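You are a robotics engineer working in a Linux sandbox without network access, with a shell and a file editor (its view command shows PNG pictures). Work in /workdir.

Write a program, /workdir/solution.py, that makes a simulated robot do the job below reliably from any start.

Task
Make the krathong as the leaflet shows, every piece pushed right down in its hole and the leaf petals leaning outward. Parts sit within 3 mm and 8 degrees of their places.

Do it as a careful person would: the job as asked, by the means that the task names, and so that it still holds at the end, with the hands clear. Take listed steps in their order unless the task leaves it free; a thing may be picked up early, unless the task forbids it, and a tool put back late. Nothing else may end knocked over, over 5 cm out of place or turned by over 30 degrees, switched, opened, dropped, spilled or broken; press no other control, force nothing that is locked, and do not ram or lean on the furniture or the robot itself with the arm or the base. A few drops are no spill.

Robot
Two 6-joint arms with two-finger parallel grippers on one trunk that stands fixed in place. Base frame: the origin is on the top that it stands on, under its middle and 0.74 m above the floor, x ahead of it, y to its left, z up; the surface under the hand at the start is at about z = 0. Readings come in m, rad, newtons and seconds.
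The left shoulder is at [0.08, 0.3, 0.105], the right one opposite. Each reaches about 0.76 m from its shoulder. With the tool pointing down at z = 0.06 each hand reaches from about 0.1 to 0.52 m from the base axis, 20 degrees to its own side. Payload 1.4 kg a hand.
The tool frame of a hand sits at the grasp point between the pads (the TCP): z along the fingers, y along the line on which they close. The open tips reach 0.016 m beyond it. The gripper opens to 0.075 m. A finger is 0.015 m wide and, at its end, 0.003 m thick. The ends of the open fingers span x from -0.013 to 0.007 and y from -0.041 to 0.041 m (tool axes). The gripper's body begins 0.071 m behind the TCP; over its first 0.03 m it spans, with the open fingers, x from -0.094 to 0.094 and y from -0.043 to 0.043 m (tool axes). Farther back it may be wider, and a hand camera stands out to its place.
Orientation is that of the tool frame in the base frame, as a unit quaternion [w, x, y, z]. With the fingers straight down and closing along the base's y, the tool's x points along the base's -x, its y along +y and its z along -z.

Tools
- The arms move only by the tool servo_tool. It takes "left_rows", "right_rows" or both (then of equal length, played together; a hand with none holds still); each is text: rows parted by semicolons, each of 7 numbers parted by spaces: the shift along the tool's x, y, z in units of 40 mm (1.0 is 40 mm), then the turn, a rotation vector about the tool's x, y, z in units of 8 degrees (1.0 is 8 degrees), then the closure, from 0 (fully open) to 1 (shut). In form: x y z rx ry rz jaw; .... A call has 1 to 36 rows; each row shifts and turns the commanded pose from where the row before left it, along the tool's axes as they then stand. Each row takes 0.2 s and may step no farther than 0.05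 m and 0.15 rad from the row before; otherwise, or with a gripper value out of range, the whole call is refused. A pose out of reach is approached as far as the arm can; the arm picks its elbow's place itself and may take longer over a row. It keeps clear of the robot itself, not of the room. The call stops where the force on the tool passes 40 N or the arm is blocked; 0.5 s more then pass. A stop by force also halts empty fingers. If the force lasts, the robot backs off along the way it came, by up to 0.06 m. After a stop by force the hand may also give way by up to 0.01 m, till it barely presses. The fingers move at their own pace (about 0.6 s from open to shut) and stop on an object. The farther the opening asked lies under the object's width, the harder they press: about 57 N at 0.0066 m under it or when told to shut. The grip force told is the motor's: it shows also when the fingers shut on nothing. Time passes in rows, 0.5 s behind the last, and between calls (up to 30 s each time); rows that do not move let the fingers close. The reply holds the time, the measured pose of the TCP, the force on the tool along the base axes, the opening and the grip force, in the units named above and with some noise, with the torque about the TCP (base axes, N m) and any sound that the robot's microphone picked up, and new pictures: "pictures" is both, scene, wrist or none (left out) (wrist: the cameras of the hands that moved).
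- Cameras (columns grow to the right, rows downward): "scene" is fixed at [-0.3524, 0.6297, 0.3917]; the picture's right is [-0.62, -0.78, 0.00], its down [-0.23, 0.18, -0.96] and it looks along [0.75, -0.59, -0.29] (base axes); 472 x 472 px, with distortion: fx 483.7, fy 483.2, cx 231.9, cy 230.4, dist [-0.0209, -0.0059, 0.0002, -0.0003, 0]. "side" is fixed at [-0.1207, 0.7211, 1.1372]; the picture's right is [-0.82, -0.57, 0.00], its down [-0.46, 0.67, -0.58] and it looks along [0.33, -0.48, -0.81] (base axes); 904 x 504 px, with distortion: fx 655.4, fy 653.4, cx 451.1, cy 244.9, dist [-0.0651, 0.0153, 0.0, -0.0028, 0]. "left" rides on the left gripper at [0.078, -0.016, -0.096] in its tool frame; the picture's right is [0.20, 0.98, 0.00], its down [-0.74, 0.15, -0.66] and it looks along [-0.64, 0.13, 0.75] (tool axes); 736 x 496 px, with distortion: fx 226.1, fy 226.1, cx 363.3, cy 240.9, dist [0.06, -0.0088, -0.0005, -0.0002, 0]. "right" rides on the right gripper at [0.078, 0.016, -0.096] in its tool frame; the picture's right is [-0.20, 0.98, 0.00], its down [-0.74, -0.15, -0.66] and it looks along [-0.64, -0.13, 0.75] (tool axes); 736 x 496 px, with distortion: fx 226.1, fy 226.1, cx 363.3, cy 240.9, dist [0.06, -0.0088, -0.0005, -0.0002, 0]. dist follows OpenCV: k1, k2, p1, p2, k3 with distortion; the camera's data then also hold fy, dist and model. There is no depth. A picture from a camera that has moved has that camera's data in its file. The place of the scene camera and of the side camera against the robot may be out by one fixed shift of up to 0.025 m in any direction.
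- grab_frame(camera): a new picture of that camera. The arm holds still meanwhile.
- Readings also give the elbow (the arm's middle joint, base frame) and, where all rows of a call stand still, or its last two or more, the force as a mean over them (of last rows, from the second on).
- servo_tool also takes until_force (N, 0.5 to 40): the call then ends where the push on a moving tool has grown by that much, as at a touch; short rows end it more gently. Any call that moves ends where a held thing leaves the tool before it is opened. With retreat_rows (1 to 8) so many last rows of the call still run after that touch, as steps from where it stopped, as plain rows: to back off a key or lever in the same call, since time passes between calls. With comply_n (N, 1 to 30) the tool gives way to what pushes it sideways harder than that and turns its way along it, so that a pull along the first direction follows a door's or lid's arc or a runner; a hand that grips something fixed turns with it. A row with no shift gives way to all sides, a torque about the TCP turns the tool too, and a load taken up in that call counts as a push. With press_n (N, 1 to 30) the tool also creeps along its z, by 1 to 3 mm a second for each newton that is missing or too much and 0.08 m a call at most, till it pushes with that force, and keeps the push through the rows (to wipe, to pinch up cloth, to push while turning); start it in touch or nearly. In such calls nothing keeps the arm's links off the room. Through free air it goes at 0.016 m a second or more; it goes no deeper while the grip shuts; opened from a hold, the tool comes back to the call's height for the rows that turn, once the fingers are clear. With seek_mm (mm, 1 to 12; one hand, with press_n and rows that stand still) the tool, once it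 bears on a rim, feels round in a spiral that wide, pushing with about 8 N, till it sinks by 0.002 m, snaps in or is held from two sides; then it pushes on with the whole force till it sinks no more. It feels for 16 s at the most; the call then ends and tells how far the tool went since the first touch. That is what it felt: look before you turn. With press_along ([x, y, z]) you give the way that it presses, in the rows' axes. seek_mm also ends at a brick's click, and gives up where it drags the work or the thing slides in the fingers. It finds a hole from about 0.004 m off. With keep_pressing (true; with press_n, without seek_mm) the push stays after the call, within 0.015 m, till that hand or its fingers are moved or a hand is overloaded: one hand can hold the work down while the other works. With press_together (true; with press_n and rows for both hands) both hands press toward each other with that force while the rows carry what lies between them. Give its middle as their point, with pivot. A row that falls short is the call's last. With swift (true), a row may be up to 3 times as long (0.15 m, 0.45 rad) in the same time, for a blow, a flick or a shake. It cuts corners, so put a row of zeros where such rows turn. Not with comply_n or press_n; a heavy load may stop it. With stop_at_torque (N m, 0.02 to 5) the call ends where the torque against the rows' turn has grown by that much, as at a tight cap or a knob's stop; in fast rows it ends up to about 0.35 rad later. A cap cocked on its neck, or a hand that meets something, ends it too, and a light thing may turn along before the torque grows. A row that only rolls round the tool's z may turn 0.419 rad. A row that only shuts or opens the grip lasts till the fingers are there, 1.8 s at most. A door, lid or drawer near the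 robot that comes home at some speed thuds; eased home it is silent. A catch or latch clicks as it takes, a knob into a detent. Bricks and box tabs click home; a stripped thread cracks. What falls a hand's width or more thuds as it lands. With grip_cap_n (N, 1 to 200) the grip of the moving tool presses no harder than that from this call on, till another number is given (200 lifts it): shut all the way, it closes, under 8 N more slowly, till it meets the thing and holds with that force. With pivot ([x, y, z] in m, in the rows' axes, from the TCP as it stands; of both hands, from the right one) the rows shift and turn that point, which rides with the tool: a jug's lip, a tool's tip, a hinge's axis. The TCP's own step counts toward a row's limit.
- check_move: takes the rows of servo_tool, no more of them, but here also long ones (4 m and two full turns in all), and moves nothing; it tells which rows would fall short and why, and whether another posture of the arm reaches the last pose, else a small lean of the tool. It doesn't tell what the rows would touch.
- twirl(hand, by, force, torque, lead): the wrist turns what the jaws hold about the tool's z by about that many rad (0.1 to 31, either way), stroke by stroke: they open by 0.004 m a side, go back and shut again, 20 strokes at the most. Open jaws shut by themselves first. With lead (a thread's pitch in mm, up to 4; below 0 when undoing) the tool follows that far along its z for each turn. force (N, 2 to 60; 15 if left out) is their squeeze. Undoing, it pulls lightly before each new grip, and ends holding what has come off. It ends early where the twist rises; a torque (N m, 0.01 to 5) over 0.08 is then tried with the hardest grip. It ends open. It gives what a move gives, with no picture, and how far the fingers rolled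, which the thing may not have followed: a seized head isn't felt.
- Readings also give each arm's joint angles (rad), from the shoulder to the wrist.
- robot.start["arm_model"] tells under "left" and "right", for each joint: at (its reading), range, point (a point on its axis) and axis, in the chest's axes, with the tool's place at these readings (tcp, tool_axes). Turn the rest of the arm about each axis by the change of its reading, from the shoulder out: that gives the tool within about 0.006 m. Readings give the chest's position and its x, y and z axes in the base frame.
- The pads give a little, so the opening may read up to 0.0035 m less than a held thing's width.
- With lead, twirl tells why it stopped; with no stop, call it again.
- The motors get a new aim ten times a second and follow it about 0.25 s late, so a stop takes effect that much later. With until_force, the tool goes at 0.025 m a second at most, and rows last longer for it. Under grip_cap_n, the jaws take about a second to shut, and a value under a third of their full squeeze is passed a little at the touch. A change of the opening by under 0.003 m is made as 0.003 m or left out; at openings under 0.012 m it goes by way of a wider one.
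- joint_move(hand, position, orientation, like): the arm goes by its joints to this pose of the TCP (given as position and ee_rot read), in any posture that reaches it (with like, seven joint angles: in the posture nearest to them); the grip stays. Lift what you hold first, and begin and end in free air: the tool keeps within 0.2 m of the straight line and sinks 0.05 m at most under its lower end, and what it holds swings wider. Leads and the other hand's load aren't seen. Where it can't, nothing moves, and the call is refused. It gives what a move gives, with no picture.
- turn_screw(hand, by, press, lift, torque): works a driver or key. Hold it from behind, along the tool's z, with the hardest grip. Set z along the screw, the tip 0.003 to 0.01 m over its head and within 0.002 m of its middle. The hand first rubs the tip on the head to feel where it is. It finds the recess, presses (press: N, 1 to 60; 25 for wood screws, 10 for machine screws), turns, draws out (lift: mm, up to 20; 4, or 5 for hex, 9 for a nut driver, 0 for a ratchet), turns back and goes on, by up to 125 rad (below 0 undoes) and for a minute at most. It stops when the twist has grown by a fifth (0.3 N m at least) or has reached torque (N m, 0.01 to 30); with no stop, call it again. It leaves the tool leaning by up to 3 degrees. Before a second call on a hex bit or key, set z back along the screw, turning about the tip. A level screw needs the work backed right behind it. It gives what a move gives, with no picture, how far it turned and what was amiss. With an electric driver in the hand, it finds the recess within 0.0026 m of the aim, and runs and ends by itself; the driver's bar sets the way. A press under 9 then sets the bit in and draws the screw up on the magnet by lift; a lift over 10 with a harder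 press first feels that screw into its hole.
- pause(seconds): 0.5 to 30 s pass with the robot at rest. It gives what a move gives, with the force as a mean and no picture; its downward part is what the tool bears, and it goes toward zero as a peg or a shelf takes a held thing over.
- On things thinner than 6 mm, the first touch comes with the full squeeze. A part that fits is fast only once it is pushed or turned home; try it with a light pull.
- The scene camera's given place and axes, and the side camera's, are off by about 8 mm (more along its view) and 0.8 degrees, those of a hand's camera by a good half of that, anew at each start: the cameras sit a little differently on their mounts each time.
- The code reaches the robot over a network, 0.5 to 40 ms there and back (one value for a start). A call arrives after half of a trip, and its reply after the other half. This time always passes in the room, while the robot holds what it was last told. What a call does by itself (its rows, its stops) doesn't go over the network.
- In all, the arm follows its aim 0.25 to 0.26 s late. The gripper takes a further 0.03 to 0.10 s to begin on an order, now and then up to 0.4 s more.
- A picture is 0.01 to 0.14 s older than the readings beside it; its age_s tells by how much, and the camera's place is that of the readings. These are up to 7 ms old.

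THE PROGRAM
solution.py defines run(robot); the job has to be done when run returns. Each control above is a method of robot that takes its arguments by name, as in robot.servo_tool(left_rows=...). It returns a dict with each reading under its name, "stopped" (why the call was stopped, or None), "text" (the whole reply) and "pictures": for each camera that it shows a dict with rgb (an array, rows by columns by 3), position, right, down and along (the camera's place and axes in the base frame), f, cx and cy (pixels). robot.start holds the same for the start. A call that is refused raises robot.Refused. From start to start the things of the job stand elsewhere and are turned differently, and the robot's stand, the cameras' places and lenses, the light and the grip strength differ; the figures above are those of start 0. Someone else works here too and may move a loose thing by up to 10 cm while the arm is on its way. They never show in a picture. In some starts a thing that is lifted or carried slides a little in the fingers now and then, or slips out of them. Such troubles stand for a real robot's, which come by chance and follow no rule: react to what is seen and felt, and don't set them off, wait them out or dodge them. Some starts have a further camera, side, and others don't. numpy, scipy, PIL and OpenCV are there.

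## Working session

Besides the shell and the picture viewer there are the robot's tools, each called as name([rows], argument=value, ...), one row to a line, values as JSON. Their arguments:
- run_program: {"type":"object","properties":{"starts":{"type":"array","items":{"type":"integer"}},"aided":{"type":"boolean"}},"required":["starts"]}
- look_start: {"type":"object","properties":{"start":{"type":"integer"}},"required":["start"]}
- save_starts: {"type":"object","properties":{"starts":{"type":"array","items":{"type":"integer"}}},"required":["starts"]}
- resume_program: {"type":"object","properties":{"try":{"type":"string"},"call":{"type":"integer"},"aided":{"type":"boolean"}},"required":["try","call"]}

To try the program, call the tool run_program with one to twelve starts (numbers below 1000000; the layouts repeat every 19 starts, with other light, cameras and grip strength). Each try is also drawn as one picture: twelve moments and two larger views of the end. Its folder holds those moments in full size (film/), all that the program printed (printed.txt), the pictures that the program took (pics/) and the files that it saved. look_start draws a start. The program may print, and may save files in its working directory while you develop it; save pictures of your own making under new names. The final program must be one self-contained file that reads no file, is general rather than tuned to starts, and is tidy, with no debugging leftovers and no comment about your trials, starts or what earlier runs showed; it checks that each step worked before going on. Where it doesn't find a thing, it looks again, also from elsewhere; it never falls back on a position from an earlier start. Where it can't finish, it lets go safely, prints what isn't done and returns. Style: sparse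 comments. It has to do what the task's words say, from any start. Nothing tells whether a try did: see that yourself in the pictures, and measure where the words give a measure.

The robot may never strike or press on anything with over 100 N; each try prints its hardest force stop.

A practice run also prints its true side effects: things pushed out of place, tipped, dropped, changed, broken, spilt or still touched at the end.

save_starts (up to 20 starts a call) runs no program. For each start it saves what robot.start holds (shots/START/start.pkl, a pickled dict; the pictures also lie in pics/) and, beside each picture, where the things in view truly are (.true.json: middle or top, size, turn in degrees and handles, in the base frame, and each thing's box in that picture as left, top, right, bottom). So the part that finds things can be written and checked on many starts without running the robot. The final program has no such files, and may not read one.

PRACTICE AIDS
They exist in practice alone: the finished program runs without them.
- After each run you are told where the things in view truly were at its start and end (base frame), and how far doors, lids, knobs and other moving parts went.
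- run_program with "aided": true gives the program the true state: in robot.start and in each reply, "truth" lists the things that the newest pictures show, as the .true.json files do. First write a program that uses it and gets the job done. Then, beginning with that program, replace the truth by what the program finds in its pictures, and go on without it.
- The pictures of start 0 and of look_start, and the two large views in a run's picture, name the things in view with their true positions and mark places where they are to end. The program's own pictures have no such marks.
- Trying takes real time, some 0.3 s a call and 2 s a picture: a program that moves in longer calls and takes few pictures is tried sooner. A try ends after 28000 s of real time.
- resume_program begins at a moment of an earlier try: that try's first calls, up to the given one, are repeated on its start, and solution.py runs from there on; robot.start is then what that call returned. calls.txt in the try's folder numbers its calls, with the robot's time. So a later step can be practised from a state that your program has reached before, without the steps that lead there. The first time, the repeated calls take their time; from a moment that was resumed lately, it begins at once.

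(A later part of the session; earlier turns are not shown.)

```bash
cd /workdir; cat prog/a_kin.py prog/b_fit.py
```

```text
"""Makes the krathong: finds the pieces with the hand cameras and sets them into the base in the leaflet's order."""
import functools
import itertools
from collections import Counter
from types import SimpleNamespace

import cv2
import numpy as np
from scipy import ndimage, optimize
from scipy.spatial import ConvexHull, cKDTree
from scipy.spatial.distance import cdist
from scipy.spatial.transform import Rotation

MM = 0.001
DEG = np.pi / 180
EX, EY, EZ = np.eye(3)
SIDE = {'left': 1.0, 'right': -1.0}
RNG = np.random.default_rng(0)


class Setback(Exception):
    """A step did not work; the job looks again and goes on."""


# ---------------------------------------------------------------- poses, one or many at a time

def norm(v):
    return np.linalg.norm(v, axis=-1)


def unit(v):
    v = np.asarray(v, float)
    return v / (norm(v)[..., None] + 1e-12)


def rot(v):
    v = np.asarray(v, float)
    if v.ndim == 1:
        return cv2.Rodrigues(v)[0]
    return Rotation.from_rotvec(v.reshape(-1, 3)).as_matrix().reshape(v.shape + (3,))


def turn(axis, angle):
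    return rot(np.asarray(angle)[..., None] * axis)


def rotvec(R):
    return Rotation.from_matrix(R[..., :3, :3].reshape(-1, 3, 3)).as_rotvec().reshape(R.shape[:-2] + (3,))


def pose(R=np.eye(3), p=(0, 0, 0)):
    T = np.zeros(np.broadcast_shapes(np.shape(R)[:-2], np.shape(p)[:-1]) + (4, 4))
    T[..., :3, :3], T[..., :3, 3], T[..., 3, 3] = R, p, 1
    return T


def inv(T):
    R = T[..., :3, :3].swapaxes(-1, -2)
    return pose(R, -(R @ T[..., :3, 3:])[..., 0])


def apply(T, P):
    shift = T[..., None, :3, 3] if np.ndim(P) > 1 else T[..., :3, 3]
    return np.asarray(P) @ T[..., :3, :3].swapaxes(-1, -2) + shift


def twist(x):
    return pose(rot(x[..., 3:6]), x[..., :3])


def untwist(T):
    return np.concatenate([T[..., :3, 3], rotvec(T)], -1)


def shifted(T, d):
    return pose(T[..., :3, :3], T[..., :3, 3] + d)


def backed(T, d):
    return shifted(T, -d * T[..., :3, 2])


def frame(z, x):
    z = unit(z)
    x = unit(x - z * (x * z).sum(-1, keepdims=True))
    return np.stack(np.broadcast_arrays(x, np.cross(z, x), z), -1)


def polar(a, elevation=0.0):
    a, elevation = np.broadcast_arrays(a, elevation)
    return np.stack([np.cos(a) * np.cos(elevation), np.sin(a) * np.cos(elevation), np.sin(elevation)], -1)


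def wrap(a, period=2 * np.pi):
    return (a + period / 2) % period - period / 2


def heading(v):
    return np.arctan2(v[..., 1], v[..., 0])


def gap(A, B):
    return norm(A[..., :3, 3] - B[..., :3, 3]), norm(rotvec(inv(A) @ B))


def straight(A, B, step):
    """Poses along the line from A, which is left out, to B."""
    far, wide = gap(A, B)
    n = max(1, int(np.ceil(max(far, 0.15 * wide) / step)))
    return A @ twist(np.arange(1, n + 1)[:, None] / n * untwist(inv(A) @ B))


def along(a, b, step):
    n = max(1, int(round(norm(b - a) / step)))
    return a + (b - a) * ((np.arange(n) + 0.5) / n)[:, None]


# ---------------------------------------------------------------- kinematics

Q_LOW = np.array([-2.583, -1.535, 0.45, -1.535, 0.235, -2.059])
Q_HIGH = np.array([3.019, 2.059, 3.054, 1.535, 2.906, 2.059])
UPPER, FORE, FORE_UP, WRIST, HAND, CRANK = 0.264, 0.245, 0.06, 0.074, 0.1664, 0.044
SHOULDER_R, SHOULDER_Z = 0.02, 0.105
TOOL_AT_REST = np.array([[0, 0, 1.0], [0, 1, 0], [-1, 0, 0]])


def foot(hand):
    return np.array([0.06, 0.3 * SIDE[hand], 0.0])


def chain(hand, q):
    """The tool's pose, and the places of shoulder, elbow, the forearm's two ends and the wrist."""
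    s = SIDE[hand]
    R1 = turn(EZ, -s * q[..., 0])
    R3 = R1 @ turn(EY, q[..., 1] + q[..., 2] - np.pi / 2)
    R4 = R3 @ turn(EY, q[..., 3])
    R6 = R4 @ turn(EZ, s * (q[..., 4] - np.pi / 2)) @ turn(EX, -s * q[..., 5])
    shoulder = foot(hand) + R1 @ [SHOULDER_R, 0, SHOULDER_Z]
    elbow = shoulder + R1 @ turn(EY, q[..., 1]) @ [0, 0, UPPER]
    end = elbow + R3 @ [FORE, 0, FORE_UP]
    wrist = end + R4 @ [WRIST, 0, 0]
    tool = pose(R6 @ TOOL_AT_REST, wrist + R6 @ [HAND, 0, -CRANK])
    return tool, np.stack([shoulder, elbow, elbow + R3 @ [FORE_UP, 0, FORE_UP], end, wrist], -2)


def fk(hand, q):
    return chain(hand, q)[0]


def ik(hand, T):
    """Joint angles for tool poses; NaN where they are out of reach."""
    s = SIDE[hand]
    x, z = T[..., :3, 0], T[..., :3, 2]
    w = T[..., :3, 3] - CRANK * x - HAND * z - foot(hand)
    az = heading(w)
    c, n = np.cos(az), np.sin(az)
    pitch = np.arctan2(-z[..., 2], z[..., 0] * c + z[..., 1] * n)
    yaw = np.arcsin(np.clip(z[..., 1] * c - z[..., 0] * n, -1, 1))
    r = norm(w[..., :2]) - SHOULDER_R - WRIST * np.cos(pitch)
    h = w[..., 2] - SHOULDER_Z + WRIST * np.sin(pitch)
    fore, d = np.hypot(FORE, FORE_UP), np.hypot(r, h)
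    with np.errstate(invalid='ignore'):
        q2 = np.arctan2(r, h) - np.arccos((UPPER ** 2 + d ** 2 - fore ** 2) / (2 * UPPER * d))
        q3 = np.arccos((d ** 2 - UPPER ** 2 - fore ** 2) / (2 * UPPER * fore)) + np.arctan2(FORE_UP, FORE)
    up = polar(az, np.pi / 2 - pitch)
    q6 = -s * np.arctan2((x * np.cross(up, z)).sum(-1), -(x * up).sum(-1))
    return np.stack([-s * az, q2, q3, wrap(pitch - (q2 + q3 - np.pi / 2)), np.pi / 2 + s * yaw, q6], -1)


def slack(q):
    """How far the nearest joint is from its limit."""
    return np.nan_to_num(np.minimum(q - Q_LOW, Q_HIGH - q), nan=-1.0).min(-1)


# ---------------------------------------------------------------- shapes

BEVELS = unit([v for v in itertools.product((-1, 0, 1), repeat=3) if any(v)])


class Solid:
    """A convex body."""

    def __init__(self, points, colour=None):
        hull = ConvexHull(points)
        eq = hull.equations
        self.colour, self.points = colour, hull.points[hull.vertices]
        self.planes = eq[np.unique(np.round(eq, 5), axis=0, return_index=True)[1]]
        self.bounds = np.vstack([self.planes, np.c_[BEVELS, -(self.points @ BEVELS.T).max(0)]])
        self.centre = (self.points.min(0) + self.points.max(0)) / 2
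        self.radius = norm(self.points - self.centre).max()
        self.edges = [(*hull.points[np.delete(hull.simplices[i], k)], eq[i, :3], eq[j, :3])
                      for i, near in enumerate(hull.neighbors) for k, j in enumerate(near)
                      if i < j and eq[i, :3] @ eq[j, :3] < 0.9995]

    def distance(self, P):
        return (self.bounds[:, :3] @ P.T + self.bounds[:, 3:]).max(0)

    def crossed(self, eye, P, grow=0.0):
        """Whether the solid lies on the way from the eye to each point."""
        d = P - eye
        t = np.clip(d @ (self.centre - eye) / (d * d).sum(1), 0, 1)
        hit = norm(eye + t[:, None] * d - self.centre) < self.radius + grow
        if hit.any():
            a = self.planes[:, :3] @ eye + self.planes[:, 3] - grow
            b = d[hit] @ self.planes[:, :3].T
            t = -a / np.where(np.abs(b) < 1e-12, 1e-12, b)
            hit[hit] = np.where(b < 0, t, 0).max(1).clip(0) < np.where(b >= 0, t, 1).min(1).clip(None, 1)
        return hit


def box(low, high):
    return np.array(list(itertools.product(*zip(low, high))), float)


def ring(radius, z=0.0, n=16):
    return radius * polar(2 * np.pi * np.arange(n) / n) + z * EZ


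def lathe(profile, n=16):
    return np.vstack([ring(r, z, n) for r, z in profile])


class Shape:
    """Coloured solids, and marks: polygons on their faces, counter-clockwise about the face's normal."""

    def __init__(self, solids, marks=(), step=2.5 * MM):
        self.solids = solids
        self.points = np.vstack([solid.points for solid in solids])
        self.hull = Solid(box(self.points.min(0), self.points.max(0)))
        rows, colours, owner = [], [], []
        for solid in solids:
            for a, b, n1, n2 in solid.edges if solid.colour else ():
                for p in along(a, b, step):
                    rows.append([p, unit(b - a), n1, n2, n1 + n2])
                    colours.append(solid.colour)
                    owner.append(-1)
        for k, (corners, normal, colour) in enumerate(marks):
            for a, b in zip(corners, np.roll(corners, -1, 0)):
                for p in along(a, b, step):
                    rows.append([p, unit(b - a), normal, -normal, np.cross(b - a, normal)])
                    colours.append(colour)
                    owner.append(k)
        self.rows, self.colours, self.owner = np.array(rows).reshape(-1, 5, 3), np.array(colours), np.array(owner)

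    def distance(self, P):
        return np.min([solid.distance(P) for solid in self.solids], 0)

    def crossed(self, eye, P, grow=0.0):
        hit = self.hull.crossed(eye, P, grow)
        if hit.any():
            hit[hit] = np.any([solid.crossed(eye, P[hit], grow) for solid in self.solids], 0)
        return hit

    def outline(self, eye):
        """Points of the contour seen from the eye, with its direction, its outer side, colour and mark."""
        P, tangent, n1, n2, out = self.rows.transpose(1, 0, 2)
        ray = unit(eye - P)
        f1, f2 = (ray * n1).sum(1), (ray * n2).sum(1)
        k = np.flatnonzero(np.where(self.owner < 0, f1 * f2 < 0, f1 > 0.3))
        side = unit(np.cross(tangent[k], ray[k]))
        side *= np.sign((side * out[k]).sum(1))[:, None]
        free = ~self.crossed(eye, P[k] + np.where(self.owner[k, None] >= 0, 3 * MM * ray[k], 0.3 * MM * side))
        for solid in self.solids:
            same = self.colours[k] == solid.colour
            if same.any():
                free[same] &= ~solid.crossed(eye, (P[k] + 0.8 * MM * side - 0.1 * ray[k])[same])
        k = k[free]
        return P[k], tangent[k], side[free], self.colours[k], self.owner[k]


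class Node:
    """A pose under estimation, with what is known of it beforehand. Without a spread it is fixed."""

    def __init__(self, T, spread=None, parent=None):
        self.parent = parent
        self.reset(T, spread)

    def reset(self, T, spread=None):
        self.T, self.prior, self.info = T, T, None
        if spread is not None:
            sigma = np.concatenate([np.broadcast_to(s, 3) for s in spread])
            A = np.kron(np.eye(2), T[:3, :3])
            self.info = A.T @ np.diag(sigma ** -2.0) @ A

    def line(self):
        return [self] + (self.parent.line() if self.parent else [])

    def world(self):
        return self.parent.world() @ self.T if self.parent else self.T


class Thing:
    """A shape at a place."""

    def __init__(self, shape, T=np.eye(4), spread=None, parent=None):
        self.shape, self.node = shape, Node(T, spread, parent)

    @property
    def T(self):
        return self.node.world()

    def distance(self, P):
        return self.shape.distance(apply(inv(self.T), P))

    def crossed(self, eye, P, grow=0.0):
        back = inv(self.T)
        return self.shape.crossed(apply(back, eye), apply(back, P), grow)


# ---------------------------------------------------------------- pictures, and fitting shapes to them

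def camera_pose(picture):
    return pose(frame(picture['along'], picture['right']), picture['position'])


class Lens:
    def __init__(self, picture):
        self.f = np.array([picture['f'], picture.get('fy', picture['f'])], float)
        self.c = np.array([picture['cx'], picture['cy']]) - 0.5
        self.dist = np.array(picture.get('dist', np.zeros(5)), float)
        self.K = np.array([[self.f[0], 0, self.c[0]], [0, self.f[1], self.c[1]], [0, 0, 1]])
        self.size = np.array(picture['rgb'].shape[1::-1])

    def project(self, P):
        z = np.maximum(P[..., 2], MM)
        x, y = P[..., 0] / z, P[..., 1] / z
        k1, k2, p1, p2, k3 = self.dist
        r2 = np.minimum(x * x + y * y, 4.5)
        k = 1 + r2 * (k1 + r2 * (k2 + r2 * k3))
        u = x * k + 2 * p1 * x * y + p2 * (r2 + 2 * x * x)
        v = y * k + 2 * p2 * x * y + p1 * (r2 + 2 * y * y)
        return np.stack([u, v], -1) * self.f + self.c

    def rays(self, uv):
        uv = np.asarray(uv, float)
        if not uv.size:
            return np.zeros((0, 3))
        stop = (cv2.TERM_CRITERIA_COUNT, 20, 0)
        xy = cv2.undistortPointsIter(uv.reshape(-1, 1, 2), self.K, self.dist, None, None, stop).reshape(uv.shape)
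        return unit(np.concatenate([xy, np.ones_like(xy[..., :1])], -1))

    def covers(self, P, margin=3):
        uv = self.project(P)
        return (P[..., 2] > 0.02) & np.all((uv >= margin) & (uv <= self.size - 1 - margin), -1)


def sample(image, uv):
    flat = np.clip(uv, -99, 4000).astype(np.float32).reshape(-1, 2)
    grid = np.zeros((len(flat) // 1000 * 1000 + 1000, 2), np.float32)
    grid[:len(flat)] = flat
    out = cv2.remap(image, grid.reshape(-1, 1000, 2), None, cv2.INTER_LINEAR)
    return out.reshape((-1,) + image.shape[2:])[:len(flat)].reshape(uv.shape[:-1] + image.shape[2:])


TINTS = ['plain', 'hidden', 'green', 'orange', 'purple', 'yellow', 'red', 'white']


class View:
    """A picture from a hand's camera, with the pose of that hand and what was in the way."""

    def __init__(self, arm, rgb, others=()):
        self.arm, self.rgb, self.others = arm, rgb, list(others)
        self.q, self.width, self.unclaimed = arm.q, arm.width, None
        self.renew()

    def renew(self, T=None, spread=(1.5 * MM, 0.25 * DEG)):
        self.node = Node(self.arm.tool(self.q) if T is None else T, spread)
        self.mount = self.arm.mount()
        self.blockers = [Thing(gripper(self.width), parent=self.node)] + self.others

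    def camera(self):
        return self.node.world() @ self.mount

    def eye(self):
        return self.camera()[:3, 3]

    def pixel(self, P):
        return self.arm.lens.project(apply(inv(self.camera()), P))

    def colour(self, uv):
        return sample(self.rgb, uv) * self.arm.gains

    def tints(self):
        """For each pixel, which of TINTS it shows."""
        red, green, blue = np.moveaxis(cv2.GaussianBlur(self.rgb * self.arm.gains, (0, 0), 0.7) + 4, -1, 0)
        u, v = np.log(green / red), np.log(blue / red)
        rows, columns = np.mgrid[2:len(red):4, 2:len(red[0]):4]
        rays = self.ray(np.c_[columns.ravel(), rows.ravel()])
        free = self.sees(self.eye() + rays * np.minimum(self.eye()[2] / np.maximum(-rays[:, 2:], 1e-3), 0.6), grow=3 * MM)
        hidden = cv2.resize(np.uint8(~free).reshape(rows.shape), red.shape[::-1], interpolation=cv2.INTER_NEAREST) > 0
        tests = [hidden, (u > 0.06) & (v < 0.05), (v < -1.15) & (u < 0.17 * v - 0.16), (u < -0.35) & (v > u + 0.25),
                 v < -1.2, (u < -0.45) & (v > u - 0.33), (v > -0.22) & (red > 70)]
        return np.uint8(np.select(tests, range(1, len(TINTS))))

    def claim(self, things):
        """Leaves only the tints that these things don't explain."""
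        self.unclaimed = self.tints.copy()
        for thing in things:
            for solid in thing.shape.solids:
                local = apply(inv(self.camera()) @ thing.T, solid.points)
                if self.arm.lens.covers(local, -40).all():
                    corners = cv2.convexHull(np.int32(np.rint(self.arm.lens.project(local))))
                    cv2.fillConvexPoly(self.unclaimed, corners, TINTS.index('hidden'))
                    cv2.polylines(self.unclaimed, [corners], True, TINTS.index('hidden'), 2)

    def tint_at(self, P):
        local = apply(np.float32(inv(self.camera())), np.float32(P))
        uv = np.rint(self.arm.lens.project(local)).astype(int)
        inside = (local[:, 2] > 0.02) & np.all((uv >= 0) & (uv < self.arm.lens.size), 1)
        return np.where(inside, self.unclaimed[uv[:, 1] * inside, uv[:, 0] * inside], TINTS.index('hidden'))

    def ray(self, uv):
        return self.arm.lens.rays(uv) @ self.camera()[:3, :3].T

    def sees(self, P, things=(), grow=MM):
        seen, eye = self.arm.lens.covers(apply(inv(self.camera()), P)), self.eye()
        for thing in itertools.chain(self.blockers, things):
            if seen.any():
                seen[seen] = ~thing.crossed(eye, P[seen], grow)
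        return seen


# Mixes of red, green and blue that are higher inside a thing of this colour than around it,
# and the least step across its edge as a part of the brightness. A crease may step either way.
CUES = {'dark': ((-0.5, -0.5, 0), 0.10), 'light': ((0.5, 0.6, -0.4), 0.08), 'green': ((-1, 1.2, -0.2), 0.06),
        'white': ((-0.3, 0, 1), 0.08), 'orange': ((0.35, 0, -1), 0.08), 'purple': ((0.2, -1, 0.6), 0.08),
        'yellow': ((0.35, 0.35, -1), 0.08), 'red': ((0.75, -1, 0.2), 0.05), 'tan': ((0.3, -0.4, -0.5), 0.06),
        'pale': ((-0.75, 1, 0), 0.05), 'crease': ((0.2, 0.6, 0.2), 0.05)}


def find_edges(view, uv, normal, colours, reach):
    """The shift along each normal to the likeliest edge, and a weight for it."""
    s = np.arange(-reach - 2.5, reach + 2.75, 0.5)
    line = uv[:, None] + s[:, None] * normal[:, None]
    side = 0.6 * normal[:, None, ::-1] * [1, -1]
    profile = (view.colour(line + side) + view.colour(line - side)) / 2
    mix = np.array([CUES[c][0] for c in colours])
    least = np.array([CUES[c][1] for c in colours])
    level = ndimage.maximum_filter1d(profile[..., :2].mean(-1), 9, axis=1) + 12
    fall = -7 * ndimage.gaussian_filter1d(np.einsum('nsc,nc->ns', profile, mix), 1.3, axis=1, order=1)
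    fall = np.where((colours == 'crease')[:, None], np.abs(fall), fall)
    strength = fall / level / least[:, None]
    peak = (fall >= np.roll(fall, 1, 1)) & (fall >= np.roll(fall, -1, 1)) & (np.abs(s) <= reach + 0.5)
    merit = np.where(peak, np.sqrt(strength.clip(0)) * np.exp(-0.5 * (s / reach) ** 2), 0)
    i, k = np.arange(len(uv)), np.argmax(merit, 1).clip(1, len(s) - 2)
    a, b, c = fall[i, k - 1], fall[i, k], fall[i, k + 1]
    shift = s[k] + 0.25 * (a - c) / np.minimum(a - 2 * b + c, -1e-6)
    return shift.clip(-reach - 1, reach + 1), np.where(peak[i, k], (strength[i, k] - 0.8).clip(0, 1), 0)


def match(view, thing, others, reach):
    """Pairs the thing's contour with edges in the picture."""
    T = thing.T
    P, tangent, side, colours, marks = thing.shape.outline(apply(inv(T), view.eye()))
    k = view.sees(apply(T, P), [other for other in others if other is not thing])
    if not k.any():
        return None
    P, tangent, side, colours, marks = P[k], tangent[k], side[k], colours[k], marks[k]
    uv = view.pixel(apply(T, P))
    normal = unit(view.pixel(apply(T, P + 1e-4 * tangent)) - uv)[:, ::-1] * [1, -1]
    normal *= np.sign(((view.pixel(apply(T, P + 1e-4 * side)) - uv) * normal).sum(1))[:, None]
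    shift, weight = find_edges(view, uv, normal, colours, reach + ('orange' in colours))
    return SimpleNamespace(view=view, thing=thing, P=P, normal=normal, goal=(uv * normal).sum(1) + shift,
                           weight=weight, miss=shift, colours=colours, marks=marks, rough=1 + (colours == 'orange'))


def agreement(matches, thing, colours=None, view=None, within=1.2):
    """The part of a thing's contour that lies on an edge, and how many of its points were in sight."""
    hits = [(m.weight * (np.abs(m.miss) < within * m.rough))[np.isin(m.colours, colours or m.colours)]
            for m in matches if m.thing is thing and view in (None, m.view)]
    hits = np.concatenate(hits + [[]])
    return hits.sum() / max(len(hits), 1), len(hits)


def fit(views, things, others=(), reaches=(8, 5, 3, 2, 2), fixed=()):
    """Moves the free nodes till the things' contours lie on the pictures' edges."""
    nodes = {n: None for item in [*views, *things] for n in item.node.line() if n.info is not None and n not in fixed}
    slot = {n: slice(6 * k, 6 * k + 6) for k, n in enumerate(nodes)}
    for reach in reaches:
        matches = [m for m in (match(view, thing, others, reach) for view in views for thing in things) if m]
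        for scale in (0.8, 0.45, 0.3):
            H, g = np.zeros((6 * len(nodes),) * 2), np.zeros(6 * len(nodes))
            for m in matches:
                W = apply(m.thing.T, m.P)
                at = (m.view.pixel(W + 1e-5 * np.eye(4, 3)[:, None]) * m.normal).sum(-1)
                slope, m.miss = (at[:3] - at[3]).T / 1e-5, m.goal - at[3]
                J = np.zeros((len(W), len(g)))
                for sign, line in ((1, m.thing.node.line()), (-1, m.view.node.line())):
                    for n in line:
                        if n in slot:
                            T = n.world()
                            local = slope @ T[:3, :3]
                            J[:, slot[n]] += sign * np.hstack([local, np.cross(apply(inv(T), W), local)])
                w = m.weight / (1 + (m.miss / (scale * reach * m.rough)) ** 2) ** 2 / (0.3 * reach * m.rough) ** 2
                H += J.T @ (J * w[:, None])
                g += J.T @ (w * m.miss)
            for n in nodes:
                H[slot[n], slot[n]] += n.info
                g[slot[n]] -= n.info @ untwist(inv(n.prior) @ n.T)
            step = np.linalg.solve(H, g)
            for n in nodes:
                n.T = n.T @ twist(step[slot[n]])
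    cover = np.linalg.inv(H)
    for n in nodes:
        n.cover = cover[slot[n], slot[n]]
    return matches
```

```bash
cd /workdir; cat prog/c_model.py prog/d_rig.py
```

```text
# ---------------------------------------------------------------- the gripper and the things of the job

# Cuts through a finger: z, x of its back, and y of its inner and outer face beyond half the opening.
FINGER = MM * np.array([[16, -4, 0, 3], [13, -8, 0, 3.5], [1, -17, 0.5, 5.5], [-8, -24, 1, 7.5], [-20, -33, 1.6, 11],
                        [-38, -53, 2.6, 17], [-54, -82, 3.5, 24], [-61, -94, 4, 24], [-70, -94, 4, 24]])
FINGER_FRONT = 6.5 * MM


@functools.lru_cache(None)
def gripper_at(half):
    solids = [Solid(box((-0.094, -0.045, -0.085), (0.005, 0.045, -0.07)))]
    for s in (-1, 1):
        for cuts in (FINGER[:4], FINGER[3:6], FINGER[5:]):
            solids.append(Solid([[x, s * (half + y), z] for z, back, *faces in cuts
                                 for x in (back, FINGER_FRONT) for y in faces]))
    return Shape(solids)


def gripper(width):
    return gripper_at(round(width / 2, 4))


def finger_balls():
    balls, z = [], FINGER[0, 0] - 1.6 * MM
    while z > FINGER[-1, 0]:
        back, inner, outer = (np.interp(-z, -FINGER[:, 0], FINGER[:, k]) for k in (1, 2, 3))
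        r = (outer - inner) / 2
        xs = np.linspace(back + r, FINGER_FRONT - r, int((FINGER_FRONT - back - 2 * r) / (1.5 * r + MM)) + 2)
        balls += [[x, inner + r, z, r + 0.05 * max(0, 5 * MM - z)] for x in xs]
        z -= 1.4 * r + 0.7 * MM
    return np.array(balls)


FINGER_BALLS = finger_balls()
BODY_BALLS = MM * np.array([[x, y, -79, 13] for x in range(-86, 0, 16) for y in range(-36, 37, 18)]
                           + [[-44, 0, z, 35] for z in range(-112, -180, -22)]
                           + [[x, -x / 5, -118, 10] for x in range(-5, 70, 12)] + [[88, -18, -110, 24]])


def hand_balls(hand, width, load=None):
    """Balls that fill a hand and its load, for one opening or many."""
    fixed = np.vstack([BODY_BALLS * [1, SIDE[hand], 1, 1]] + ([] if load is None else [load]))
    finger = FINGER_BALLS + np.multiply.outer(width, [[0, 0.5, 0, 0]])
    return np.concatenate([finger, finger * [1, -1, 1, 1], np.broadcast_to(fixed, np.shape(width) + fixed.shape)], -2)


BASE_TOP, BASE_RADIUS, BASE_COLOUR = 40 * MM, 92 * MM, (150, 148, 112)


def circle_of(kind, radius, count, start=0.0):
    angles = start + 2 * np.pi * np.arange(count) / count
    return [(kind, pose(turn(EZ, a - np.pi / 2), radius * polar(a))) for a in angles]


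# A hole's frame lies in the base's top, with its y pointing outward.
HOLES = (circle_of('marigold', 49 * MM, 3, np.pi / 3) + circle_of('amaranth', 54 * MM, 3)
         + circle_of('petal', 81 * MM, 9) + circle_of('candle', 0, 1) + circle_of('incense', 27 * MM, 3))
MOUTHS = {'marigold': ring(3.5 * MM, n=10), 'amaranth': ring(2.85 * MM, n=8), 'candle': ring(6.25 * MM),
          'incense': ring(2.15 * MM, n=8),
          'petal': MM * np.array([[10.25, -2.35, 0], [10.25, 2.35, 0], [-10.25, 2.35, 0], [-10.25, -2.35, 0]])}


@functools.lru_cache(None)
def base_shape(filled=()):
    marks = [(apply(T, MOUTHS[kind]), EZ, 'dark') for k, (kind, T) in enumerate(HOLES) if k not in filled]
    return Shape([Solid(lathe([(BASE_RADIUS, -BASE_TOP), (BASE_RADIUS, 0)], 36))], marks)


def mirrored(half):
    half = np.array(half, float)
    return np.vstack([half, half[::-1] * [-1, 1, 1]])


# A piece's frame is that of its hole when it is right down. Parts are given in mm.
PETAL_LAYERS = [[(17, 3.4, 0.7), (16.9, 5, 12.3), (1.3, 15.8, 49.3)], [(9.5, 4.6, 0.8), (9.3, 6.6, 12.5), (0.5, 12.2, 30.3)],
                [(17.5, -3.7, 0.5), (16.5, 0.5, 25.4)], [(9.9, -4.7, 0.7), (8.8, -2, 17.3)]]
PARTS = {
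    'petal': [('green', box((-10, -1.5, -16.4), (10, 1.5, 1))),
              ('green', mirrored([(23.2, -2.3, 0), (23.2, 2.3, 0), (23.4, 1, 27.5), (23.4, 4.9, 27.5),
                                  (2.3, 16.1, 64.2), (2.3, 18.3, 64.2)])),
              ('white', lathe([(2, -3.2), (3.6, -0.7), (2.9, 1.6), (0.4, 4.1)], 8) + [0, 19.1, 67.4])],
    'marigold': [('green', lathe([(3.1, -16), (3.1, 2)], 10)), ('green', lathe([(3.1, 0), (7.6, 5.5)], 10)),
                 ('orange', lathe([(7, 5), (16.6, 9.5), (18.8, 14.2), (17, 21.5), (9.8, 26.8), (3, 28.7)], 14))],
    'amaranth': [('green', lathe([(2.55, -16.2), (2.55, 2)], 10)), ('green', lathe([(2.55, -1.5), (6.2, 3.6)], 10)),
                 ('purple', lathe([(5.3, 2.3), (12.2, 9.1), (13.1, 13.6), (10.9, 20.3), (6.2, 25.8)], 12))],
    'candle': [('yellow', lathe([(6.4, -17), (6.4, 72.4)], 14)), ('white', lathe([(1, 72.4), (1, 81)], 6))],
    'incense': [('red', lathe([(1.9, -17), (1.9, 7.7)], 8)), ('tan', lathe([(1.8, 7.7), (1.8, 105.4)], 8))]}


@functools.lru_cache(None)
def piece_shape(kind, squash=1.0):
    """A piece, narrowed along its x as in a grip."""
    scale, marks = MM * np.array([squash, 1, 1]), []
    for k, layer in enumerate(PETAL_LAYERS if kind == 'petal' else ()):
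        corners = mirrored(layer)[::-1 if k < 2 else 1] * scale
        marks.append((corners, unit(np.cross(corners, np.roll(corners, -1, 0)).sum(0)), 'light'))
    return Shape([Solid(points * scale, colour) for colour, points in PARTS[kind]], marks)


BOARD, RACK_TOP = MM * np.array([137, 150, 8.5]), 28.5 * MM
# A rack's bars: place, length, the kind of each hole, and the holes' spacing.
RACKS = {'left': [(x * MM, 250 * MM, ['petal'] * 3, 85 * MM) for x in (-85, 0, 85)],
         'right': [(-85 * MM, 230 * MM, ['marigold'] * 3, 80 * MM), (0, 230 * MM, ['amaranth'] * 3, 80 * MM),
                   (85 * MM, 250 * MM, ['incense'] * 3 + ['candle'], 60 * MM)]}


def rack_holes(side):
    return [(kind, pose(turn(EZ, -np.pi / 2), (x, (k - (len(kinds) - 1) / 2) * spacing, RACK_TOP)))
            for x, _, kinds, spacing in RACKS[side] for k, kind in enumerate(kinds)]


@functools.lru_cache(None)
def rack_shape(side):
    tops = [np.array([[1, 1, 0], [-1, 1, 0], [-1, -1, 0], [1, -1, 0]]) * [13 * MM, length / 2, 0] + [x, 0, RACK_TOP]
            for x, length, _, _ in RACKS[side]]
    solids = [Solid(box(-BOARD * [1, 1, 0], BOARD), 'pale')] + [Solid(np.vstack([top, top * [1, 1, 0]])) for top in tops]
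    marks = [(top, EZ, 'light') for top in tops] + [(apply(T, MOUTHS[kind]), EZ, 'dark') for kind, T in rack_holes(side)]
    return Shape(solids, marks, 7 * MM)


class Holder(Thing):
    """The base or a rack."""

    def __init__(self, shape, holes, T, spread=None):
        super().__init__(shape, T, spread)
        self.holes = holes


def block(low, high, T=np.eye(4)):
    return Thing(Shape([Solid(box(low, high))]), T)


# The trunk's pole and foot, and the plates under the arms.
STAND = [Thing(Shape([Solid(lathe([(r, 0), (r, top)], 8) - 0.03 * EX)])) for r, top in ((0.025, 1), (0.055, 0.07))]
STAND += [block((0.025, y - 0.1, -0.01), (0.095, y + 0.1, 0.004)) for y in (-0.3, 0.3)]

# ---------------------------------------------------------------- the arms

OPEN = 75 * MM
ROOM, FAR = 10 * MM, 35 * MM
PARK = np.array([0, -0.35, 1.6, 1.3, 1.57, 0])
# What the readings may be out by: joint zeros, the foot's pose, the camera's pose on the hand, and sag.
ERROR_SPREAD = np.r_[DEG * np.array([1, 1, 1, 4, 4, 2]), [12 * MM] * 3, [DEG] * 3, [6 * MM] * 3, [0.5 * DEG] * 3,
                     [0.3 * DEG] * 4]


class Arm:
    def __init__(self, hand, start):
        self.hand, self.error, self.held, self.site = hand, np.zeros(len(ERROR_SPREAD)), None, None
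        self.gains = np.ones(3, np.float32)
        self.read(start)
        self.aim, self.asked = self.q, OPEN
        picture = start['pictures'][hand]
        self.lens = Lens(picture)
        self.given_mount = inv(fk(hand, self.q)) @ camera_pose(picture)

    def read(self, reply):
        angles = np.delete(reply[self.hand + '_joint angles'], 2)
        finer = ik(self.hand, pose(fk(self.hand, angles)[:3, :3], reply[self.hand + '_position']))
        self.q = finer if np.abs(finer - angles).max() < 0.01 else angles
        self.width, self.squeeze = reply[self.hand + '_grip_width'], reply[self.hand + '_gripper_force']

    def offsets(self, q, error):
        fore = q[..., 1] + q[..., 2] - np.pi / 2
        sag = np.zeros(np.shape(q))
        sag[..., 1] = error[18] * np.sin(q[..., 1]) + error[19] * np.cos(fore)
        sag[..., 2] = error[20] * np.cos(fore)
        sag[..., 3] = error[21] * np.cos(fore + q[..., 3])
        return error[:6] + sag

    def stand(self, error):
        return pose(p=foot(self.hand)) @ twist(error[6:12]) @ pose(p=-foot(self.hand))

    def mount(self, error=None):
        return self.given_mount @ twist((self.error if error is None else error)[12:18])

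    def tool(self, q=None, error=None):
        """Where the tool truly is at these readings."""
        q, error = self.q if q is None else q, self.error if error is None else error
        return self.stand(error) @ fk(self.hand, q + self.offsets(q, error))

    def joints(self, T):
        """The readings at which the tool truly is at these poses."""
        q = ik(self.hand, inv(self.stand(self.error)) @ T)
        return q - self.offsets(q - self.error[:6], self.error)

    def balls(self, q, width, load=None):
        """Centres and radii of balls that fill the arm: the links first, then the hand and its load."""
        stand, local = self.stand(self.error), hand_balls(self.hand, width, load)
        tool, points = chain(self.hand, q + self.offsets(q, self.error))
        up = np.cross(points[:, 4] - points[:, 3], np.cross(EZ, points[:, 0] - foot(self.hand)))
        corner = points[:, 1] + 0.035 * unit(points[:, 2] - points[:, 1] + 0.2 * (points[:, 1] - points[:, 0]))
        links = np.concatenate([LINK_BLEND @ points, np.stack([corner, points[:, 4] + 0.055 * unit(up)], 1)], 1)
        centres = np.concatenate([links, apply(tool, local[..., :3])], 1)
        return apply(stand, centres), np.r_[LINK_RADII, hand_balls(self.hand, 0, load)[:, 3]]

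    def blockers(self, joints=5):
        """The arm as it hides things from a camera, up to a joint or whole."""
        points = np.vstack([foot(self.hand), chain(self.hand, self.q + self.offsets(self.q, self.error))[1][:joints]])
        links = [Solid(np.vstack([a + 0.04 * BEVELS, b + 0.04 * BEVELS])) for a, b in zip(points, points[1:])]
        motor = Shape([Solid(lathe([(0.033, -0.08), (0.033, -0.2)], 8) - CRANK * EX),
                       Solid(box((0, -0.034, -0.122), (0.104, 0.01, -0.09)) * [1, SIDE[self.hand], 1])])
        hand = [Thing(motor, self.tool()), Thing(gripper(self.width), self.tool())]
        return [Thing(Shape(links), self.stand(self.error))] + hand * (joints == 5)


def link_balls():
    ends = np.eye(5)
    blend = [(1 - s) * ends[a] + s * ends[a + 1] for a, count in enumerate((6, 2, 5, 2)) for s in np.arange(count) / count]
    return np.array(blend + [ends[4]]), MM * np.array([60] + [48] * 5 + [55] * 2 + [45] * 5 + [52] * 3 + [55, 48])


LINK_BLEND, LINK_RADII = link_balls()
LINKS = len(LINK_RADII)


class Balls:
    """An arm as an obstacle."""

    def __init__(self, centres, radii):
        self.centres, self.radii = centres, radii
        self.points = np.vstack([centres - radii[:, None], centres + radii[:, None]])

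    def distance(self, P):
        return (cdist(P, self.centres) - self.radii).min(1)


def gaps(centres, radii, things):
    """The gap between each ball and the nearest thing or the table, up to FAR."""
    flat, r = centres.reshape(-1, 3), np.broadcast_to(radii, centres.shape[:-1]).ravel()
    out = np.minimum(flat[:, 2] - r, FAR)
    low = np.flatnonzero(flat[:, 2] - r < 0.15 + FAR)
    for thing in things:
        T = thing.T
        corners = apply(T, thing.shape.points)
        a, b = corners.min(0), corners.max(0)
        near = low if b[2] < 0.15 else np.arange(len(flat))
        for k in (1, 0, 2):
            near = near[np.abs(flat[near, k] - (a[k] + b[k]) / 2) - r[near] < (b[k] - a[k]) / 2 + FAR]
        if len(near):
            out[near] = np.minimum(out[near], thing.shape.distance(apply(inv(T), flat[near])) - r[near])
    return out.reshape(centres.shape[:-1])


def rod_distance(P, a, b):
    t = (((P - a) * (b - a)).sum(-1) / ((b - a) ** 2).sum(-1)).clip(0, 1)
    return norm(P - a - t[..., None] * (b - a))


class Rig:
    """Moves the arms round what is known to be on the table."""

    def __init__(self, robot):
        self.robot = robot
        self.left, self.right = Arm('left', robot.start), Arm('right', robot.start)
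        self.arms = (self.left, self.right)

    def other(self, arm):
        return self.right if arm is self.left else self.left

    def obstacles(self):
        raise NotImplementedError

    def load(self, arm):
        return None

    def as_obstacle(self, arm, q=None, width=None):
        centres, radii = arm.balls((arm.q if q is None else q)[None], arm.width if width is None else width,
                                   self.load(arm))
        return Thing(Balls(centres[0], radii))

    def room(self, arm, q, width, things, load=None, each=False):
        """The least gap between the arm, in each of these postures, and the things or the robot's own stand."""
        centres, radii = arm.balls(q, width, load)
        out = gaps(centres[:, 2:], radii[2:], things)
        hand, r = centres[:, LINKS:], radii[LINKS:]
        own = np.minimum(rod_distance(hand, foot(arm.hand), foot(arm.hand) + SHOULDER_Z * EZ) - 0.042,
                         rod_distance(hand, centres[:, :1], centres[:, 6:7]) - 0.045)
        out = np.minimum(out[:, LINKS - 2:], np.minimum(own - r, out[:, :LINKS - 2].min(1, keepdims=True)))
        return out if each else out.min(1)

    def rows(self, arm, path, width):
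        T = fk(arm.hand, np.vstack([arm.aim, path]))
        steps = untwist(inv(T[:-1]) @ T[1:]) / np.repeat([40 * MM, 8 * DEG], 3)
        return ';'.join(' '.join('%.6f' % v for v in [*step, 1 - width / OPEN]) for step in steps)

    def play(self, arm, path, **options):
        for k in range(0, len(path), 36):
            part = np.array(path[k:k + 36])
            reply = self.robot.servo_tool(**{arm.hand + '_rows': self.rows(arm, part, arm.asked)}, **options)
            for each in self.arms:
                each.read(reply)
            trouble = reply['stopped'] or next((v for key, v in reply.items() if 'out of reach' in key), None)
            arm.aim = arm.q if trouble else part[-1]
            if trouble:
                raise Setback(trouble)

    def grip(self, arm, width, **options):
        arm.asked = width
        self.play(arm, [arm.aim], **options)

    def slide(self, arm, T, step=8 * MM):
        """Takes the aim along a straight line, bent only where a joint would pass its limit."""
        path = arm.joints(straight(arm.tool(arm.aim), T, step))
        if slack(path).min() < -0.15:
            raise Setback('out of reach')
        self.play(arm, path.clip(Q_LOW, Q_HIGH))

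    def raised(self, arm, q, rise):
        """A posture with the tool higher by so much, leaning outward as far as it has to."""
        T = arm.tool(q)
        axis = unit(np.cross(T[:3, 3] - foot(arm.hand), EZ))
        options = arm.joints(pose(turn(axis, DEG * np.arange(0, 60, 2)) @ T[:3, :3], T[:3, 3] + rise * EZ))
        fine = slack(options) > 0.01
        return options[np.argmax(fine)] if fine.any() else q

    def trace(self, arm, stops, width, things):
        """Postures at short steps through the stops, the way covered, and the room at each."""
        path = [stops[0][None]]
        for a, b in zip(stops, stops[1:]):
            n = int(np.abs(b - a) @ [0.45, 0.45, 0.35, 0.25, 0.2, 0.12] / (9 * MM)) + 1
            path.append(a + (b - a) * np.arange(1, n + 1)[:, None] / n)
        path = np.vstack(path)
        T = fk(arm.hand, path)
        far, wide = gap(T[:-1], T[1:])
        way = np.r_[0, np.cumsum(np.maximum(far, 0.3 * wide))]
        return path, way, self.room(arm, path, width, things, self.load(arm))

    def route(self, arm, goal, things):
        """Rows to the goal that keep clear of the things; short ones where it is tight."""
        start, width = arm.aim, max(arm.asked, arm.width)
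        ends = np.minimum(self.room(arm, np.array([start, goal]), width, things, self.load(arm)), ROOM) - 1.5 * MM
        best = None
        for attempt in range(70):
            rises = RNG.uniform(0.01, 0.07 if attempt < 8 else 0.2, 2)
            stops = [self.raised(arm, q, rise) for q, rise in zip((start, goal), rises)] if attempt else []
            if attempt > 20:
                middle = (stops[0] + stops[1]) / 2 + RNG.normal([0, -0.3, 0, 0, 0, 0], 0.3)
                stops.insert(1, middle.clip(Q_LOW + 0.02, Q_HIGH - 0.02))
            path, way, room = self.trace(arm, [start, *stops, goal], width, things)
            need = np.minimum(ROOM, np.minimum(ends[0] + 0.1 * way, ends[1] + 0.1 * (way[-1] - way)))
            if (room >= need).all():
                best = path, way, room
                break
        if best is None:
            return None
        path, way, room = best
        pace = np.minimum(1.1 * ndimage.minimum_filter1d(room, 5), 12 * MM + 0.6 * (way[-1] - way)).clip(8 * MM, 38 * MM)
        ticks = np.r_[0, np.cumsum(np.diff(way) / pace[1:])]
        at = np.linspace(0, ticks[-1], int(ticks[-1]) + 2)[1:]
        return np.stack([np.interp(at, ticks, angles) for angles in path.T], -1)

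    def travel(self, arm, goal, things=None):
        other = self.other(arm)
        things = self.obstacles() if things is None else things
        path = self.route(arm, goal, things + [self.as_obstacle(other)])
        if path is None:
            raise Setback('no clear way for the %s arm' % arm.hand)
        self.play(arm, [*path, goal, goal])

    def look(self, arm):
        other = self.other(arm)
        for _ in range(3):
            picture = self.robot.grab_frame(camera=arm.hand)['pictures'][arm.hand]
            if gap(camera_pose(picture), fk(arm.hand, arm.q) @ arm.given_mount)[1] < 0.22 * DEG:
                break
            self.play(arm, [arm.aim])
        return View(arm, picture['rgb'], arm.blockers(3) + other.blockers())

    def viewpoints(self, arm, targets, distance, elevation, most=250):
        """Clear postures from which the hand's camera has one of the targets in its picture."""
        count, targets = 30000, np.atleast_2d(targets)
        targets = targets[RNG.integers(len(targets), size=count)]
        pitch, yaw, roll = RNG.uniform([0.2, -1, -2], [2.1, 1, 2], (count, 3)).T
        R = (turn(EZ, heading(targets - foot(arm.hand)) + RNG.normal(0, 0.3, count)) @ turn(EY, pitch)
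             @ turn(EZ, yaw) @ turn(EX, roll) @ TOOL_AT_REST @ arm.mount()[:3, :3])
        spot = np.c_[RNG.uniform([-0.9, -0.8], [0.9, 0.1], (count, 2)), np.ones(count)]
        ray = (R @ unit(spot)[..., None])[..., 0]
        k = np.abs(np.arcsin(-ray[:, 2]) / DEG - np.mean(elevation)) < np.ptp(elevation) / 2
        q = arm.joints(pose(R, targets - RNG.uniform(*distance, (count, 1)) * ray)[k] @ inv(arm.mount()))
        q = q[slack(q) > 0.04][:most]
        if not len(q):
            return q
        things = self.obstacles() + [self.as_obstacle(self.other(arm))]
        return q[self.room(arm, q, arm.asked, things, self.load(arm)) > ROOM + 2 * MM]

    def in_sight(self, arm, q, points, margin=15):
        """Which points the camera has in its picture, past its own fingers, in each posture."""
        local = apply(inv(arm.tool(q)), points)
        mount = arm.mount()
        seen = arm.lens.covers(apply(inv(mount), local), margin)
        seen[seen] = ~gripper(arm.asked).crossed(mount[:3, 3], local[seen], 3 * MM)
        return seen
```

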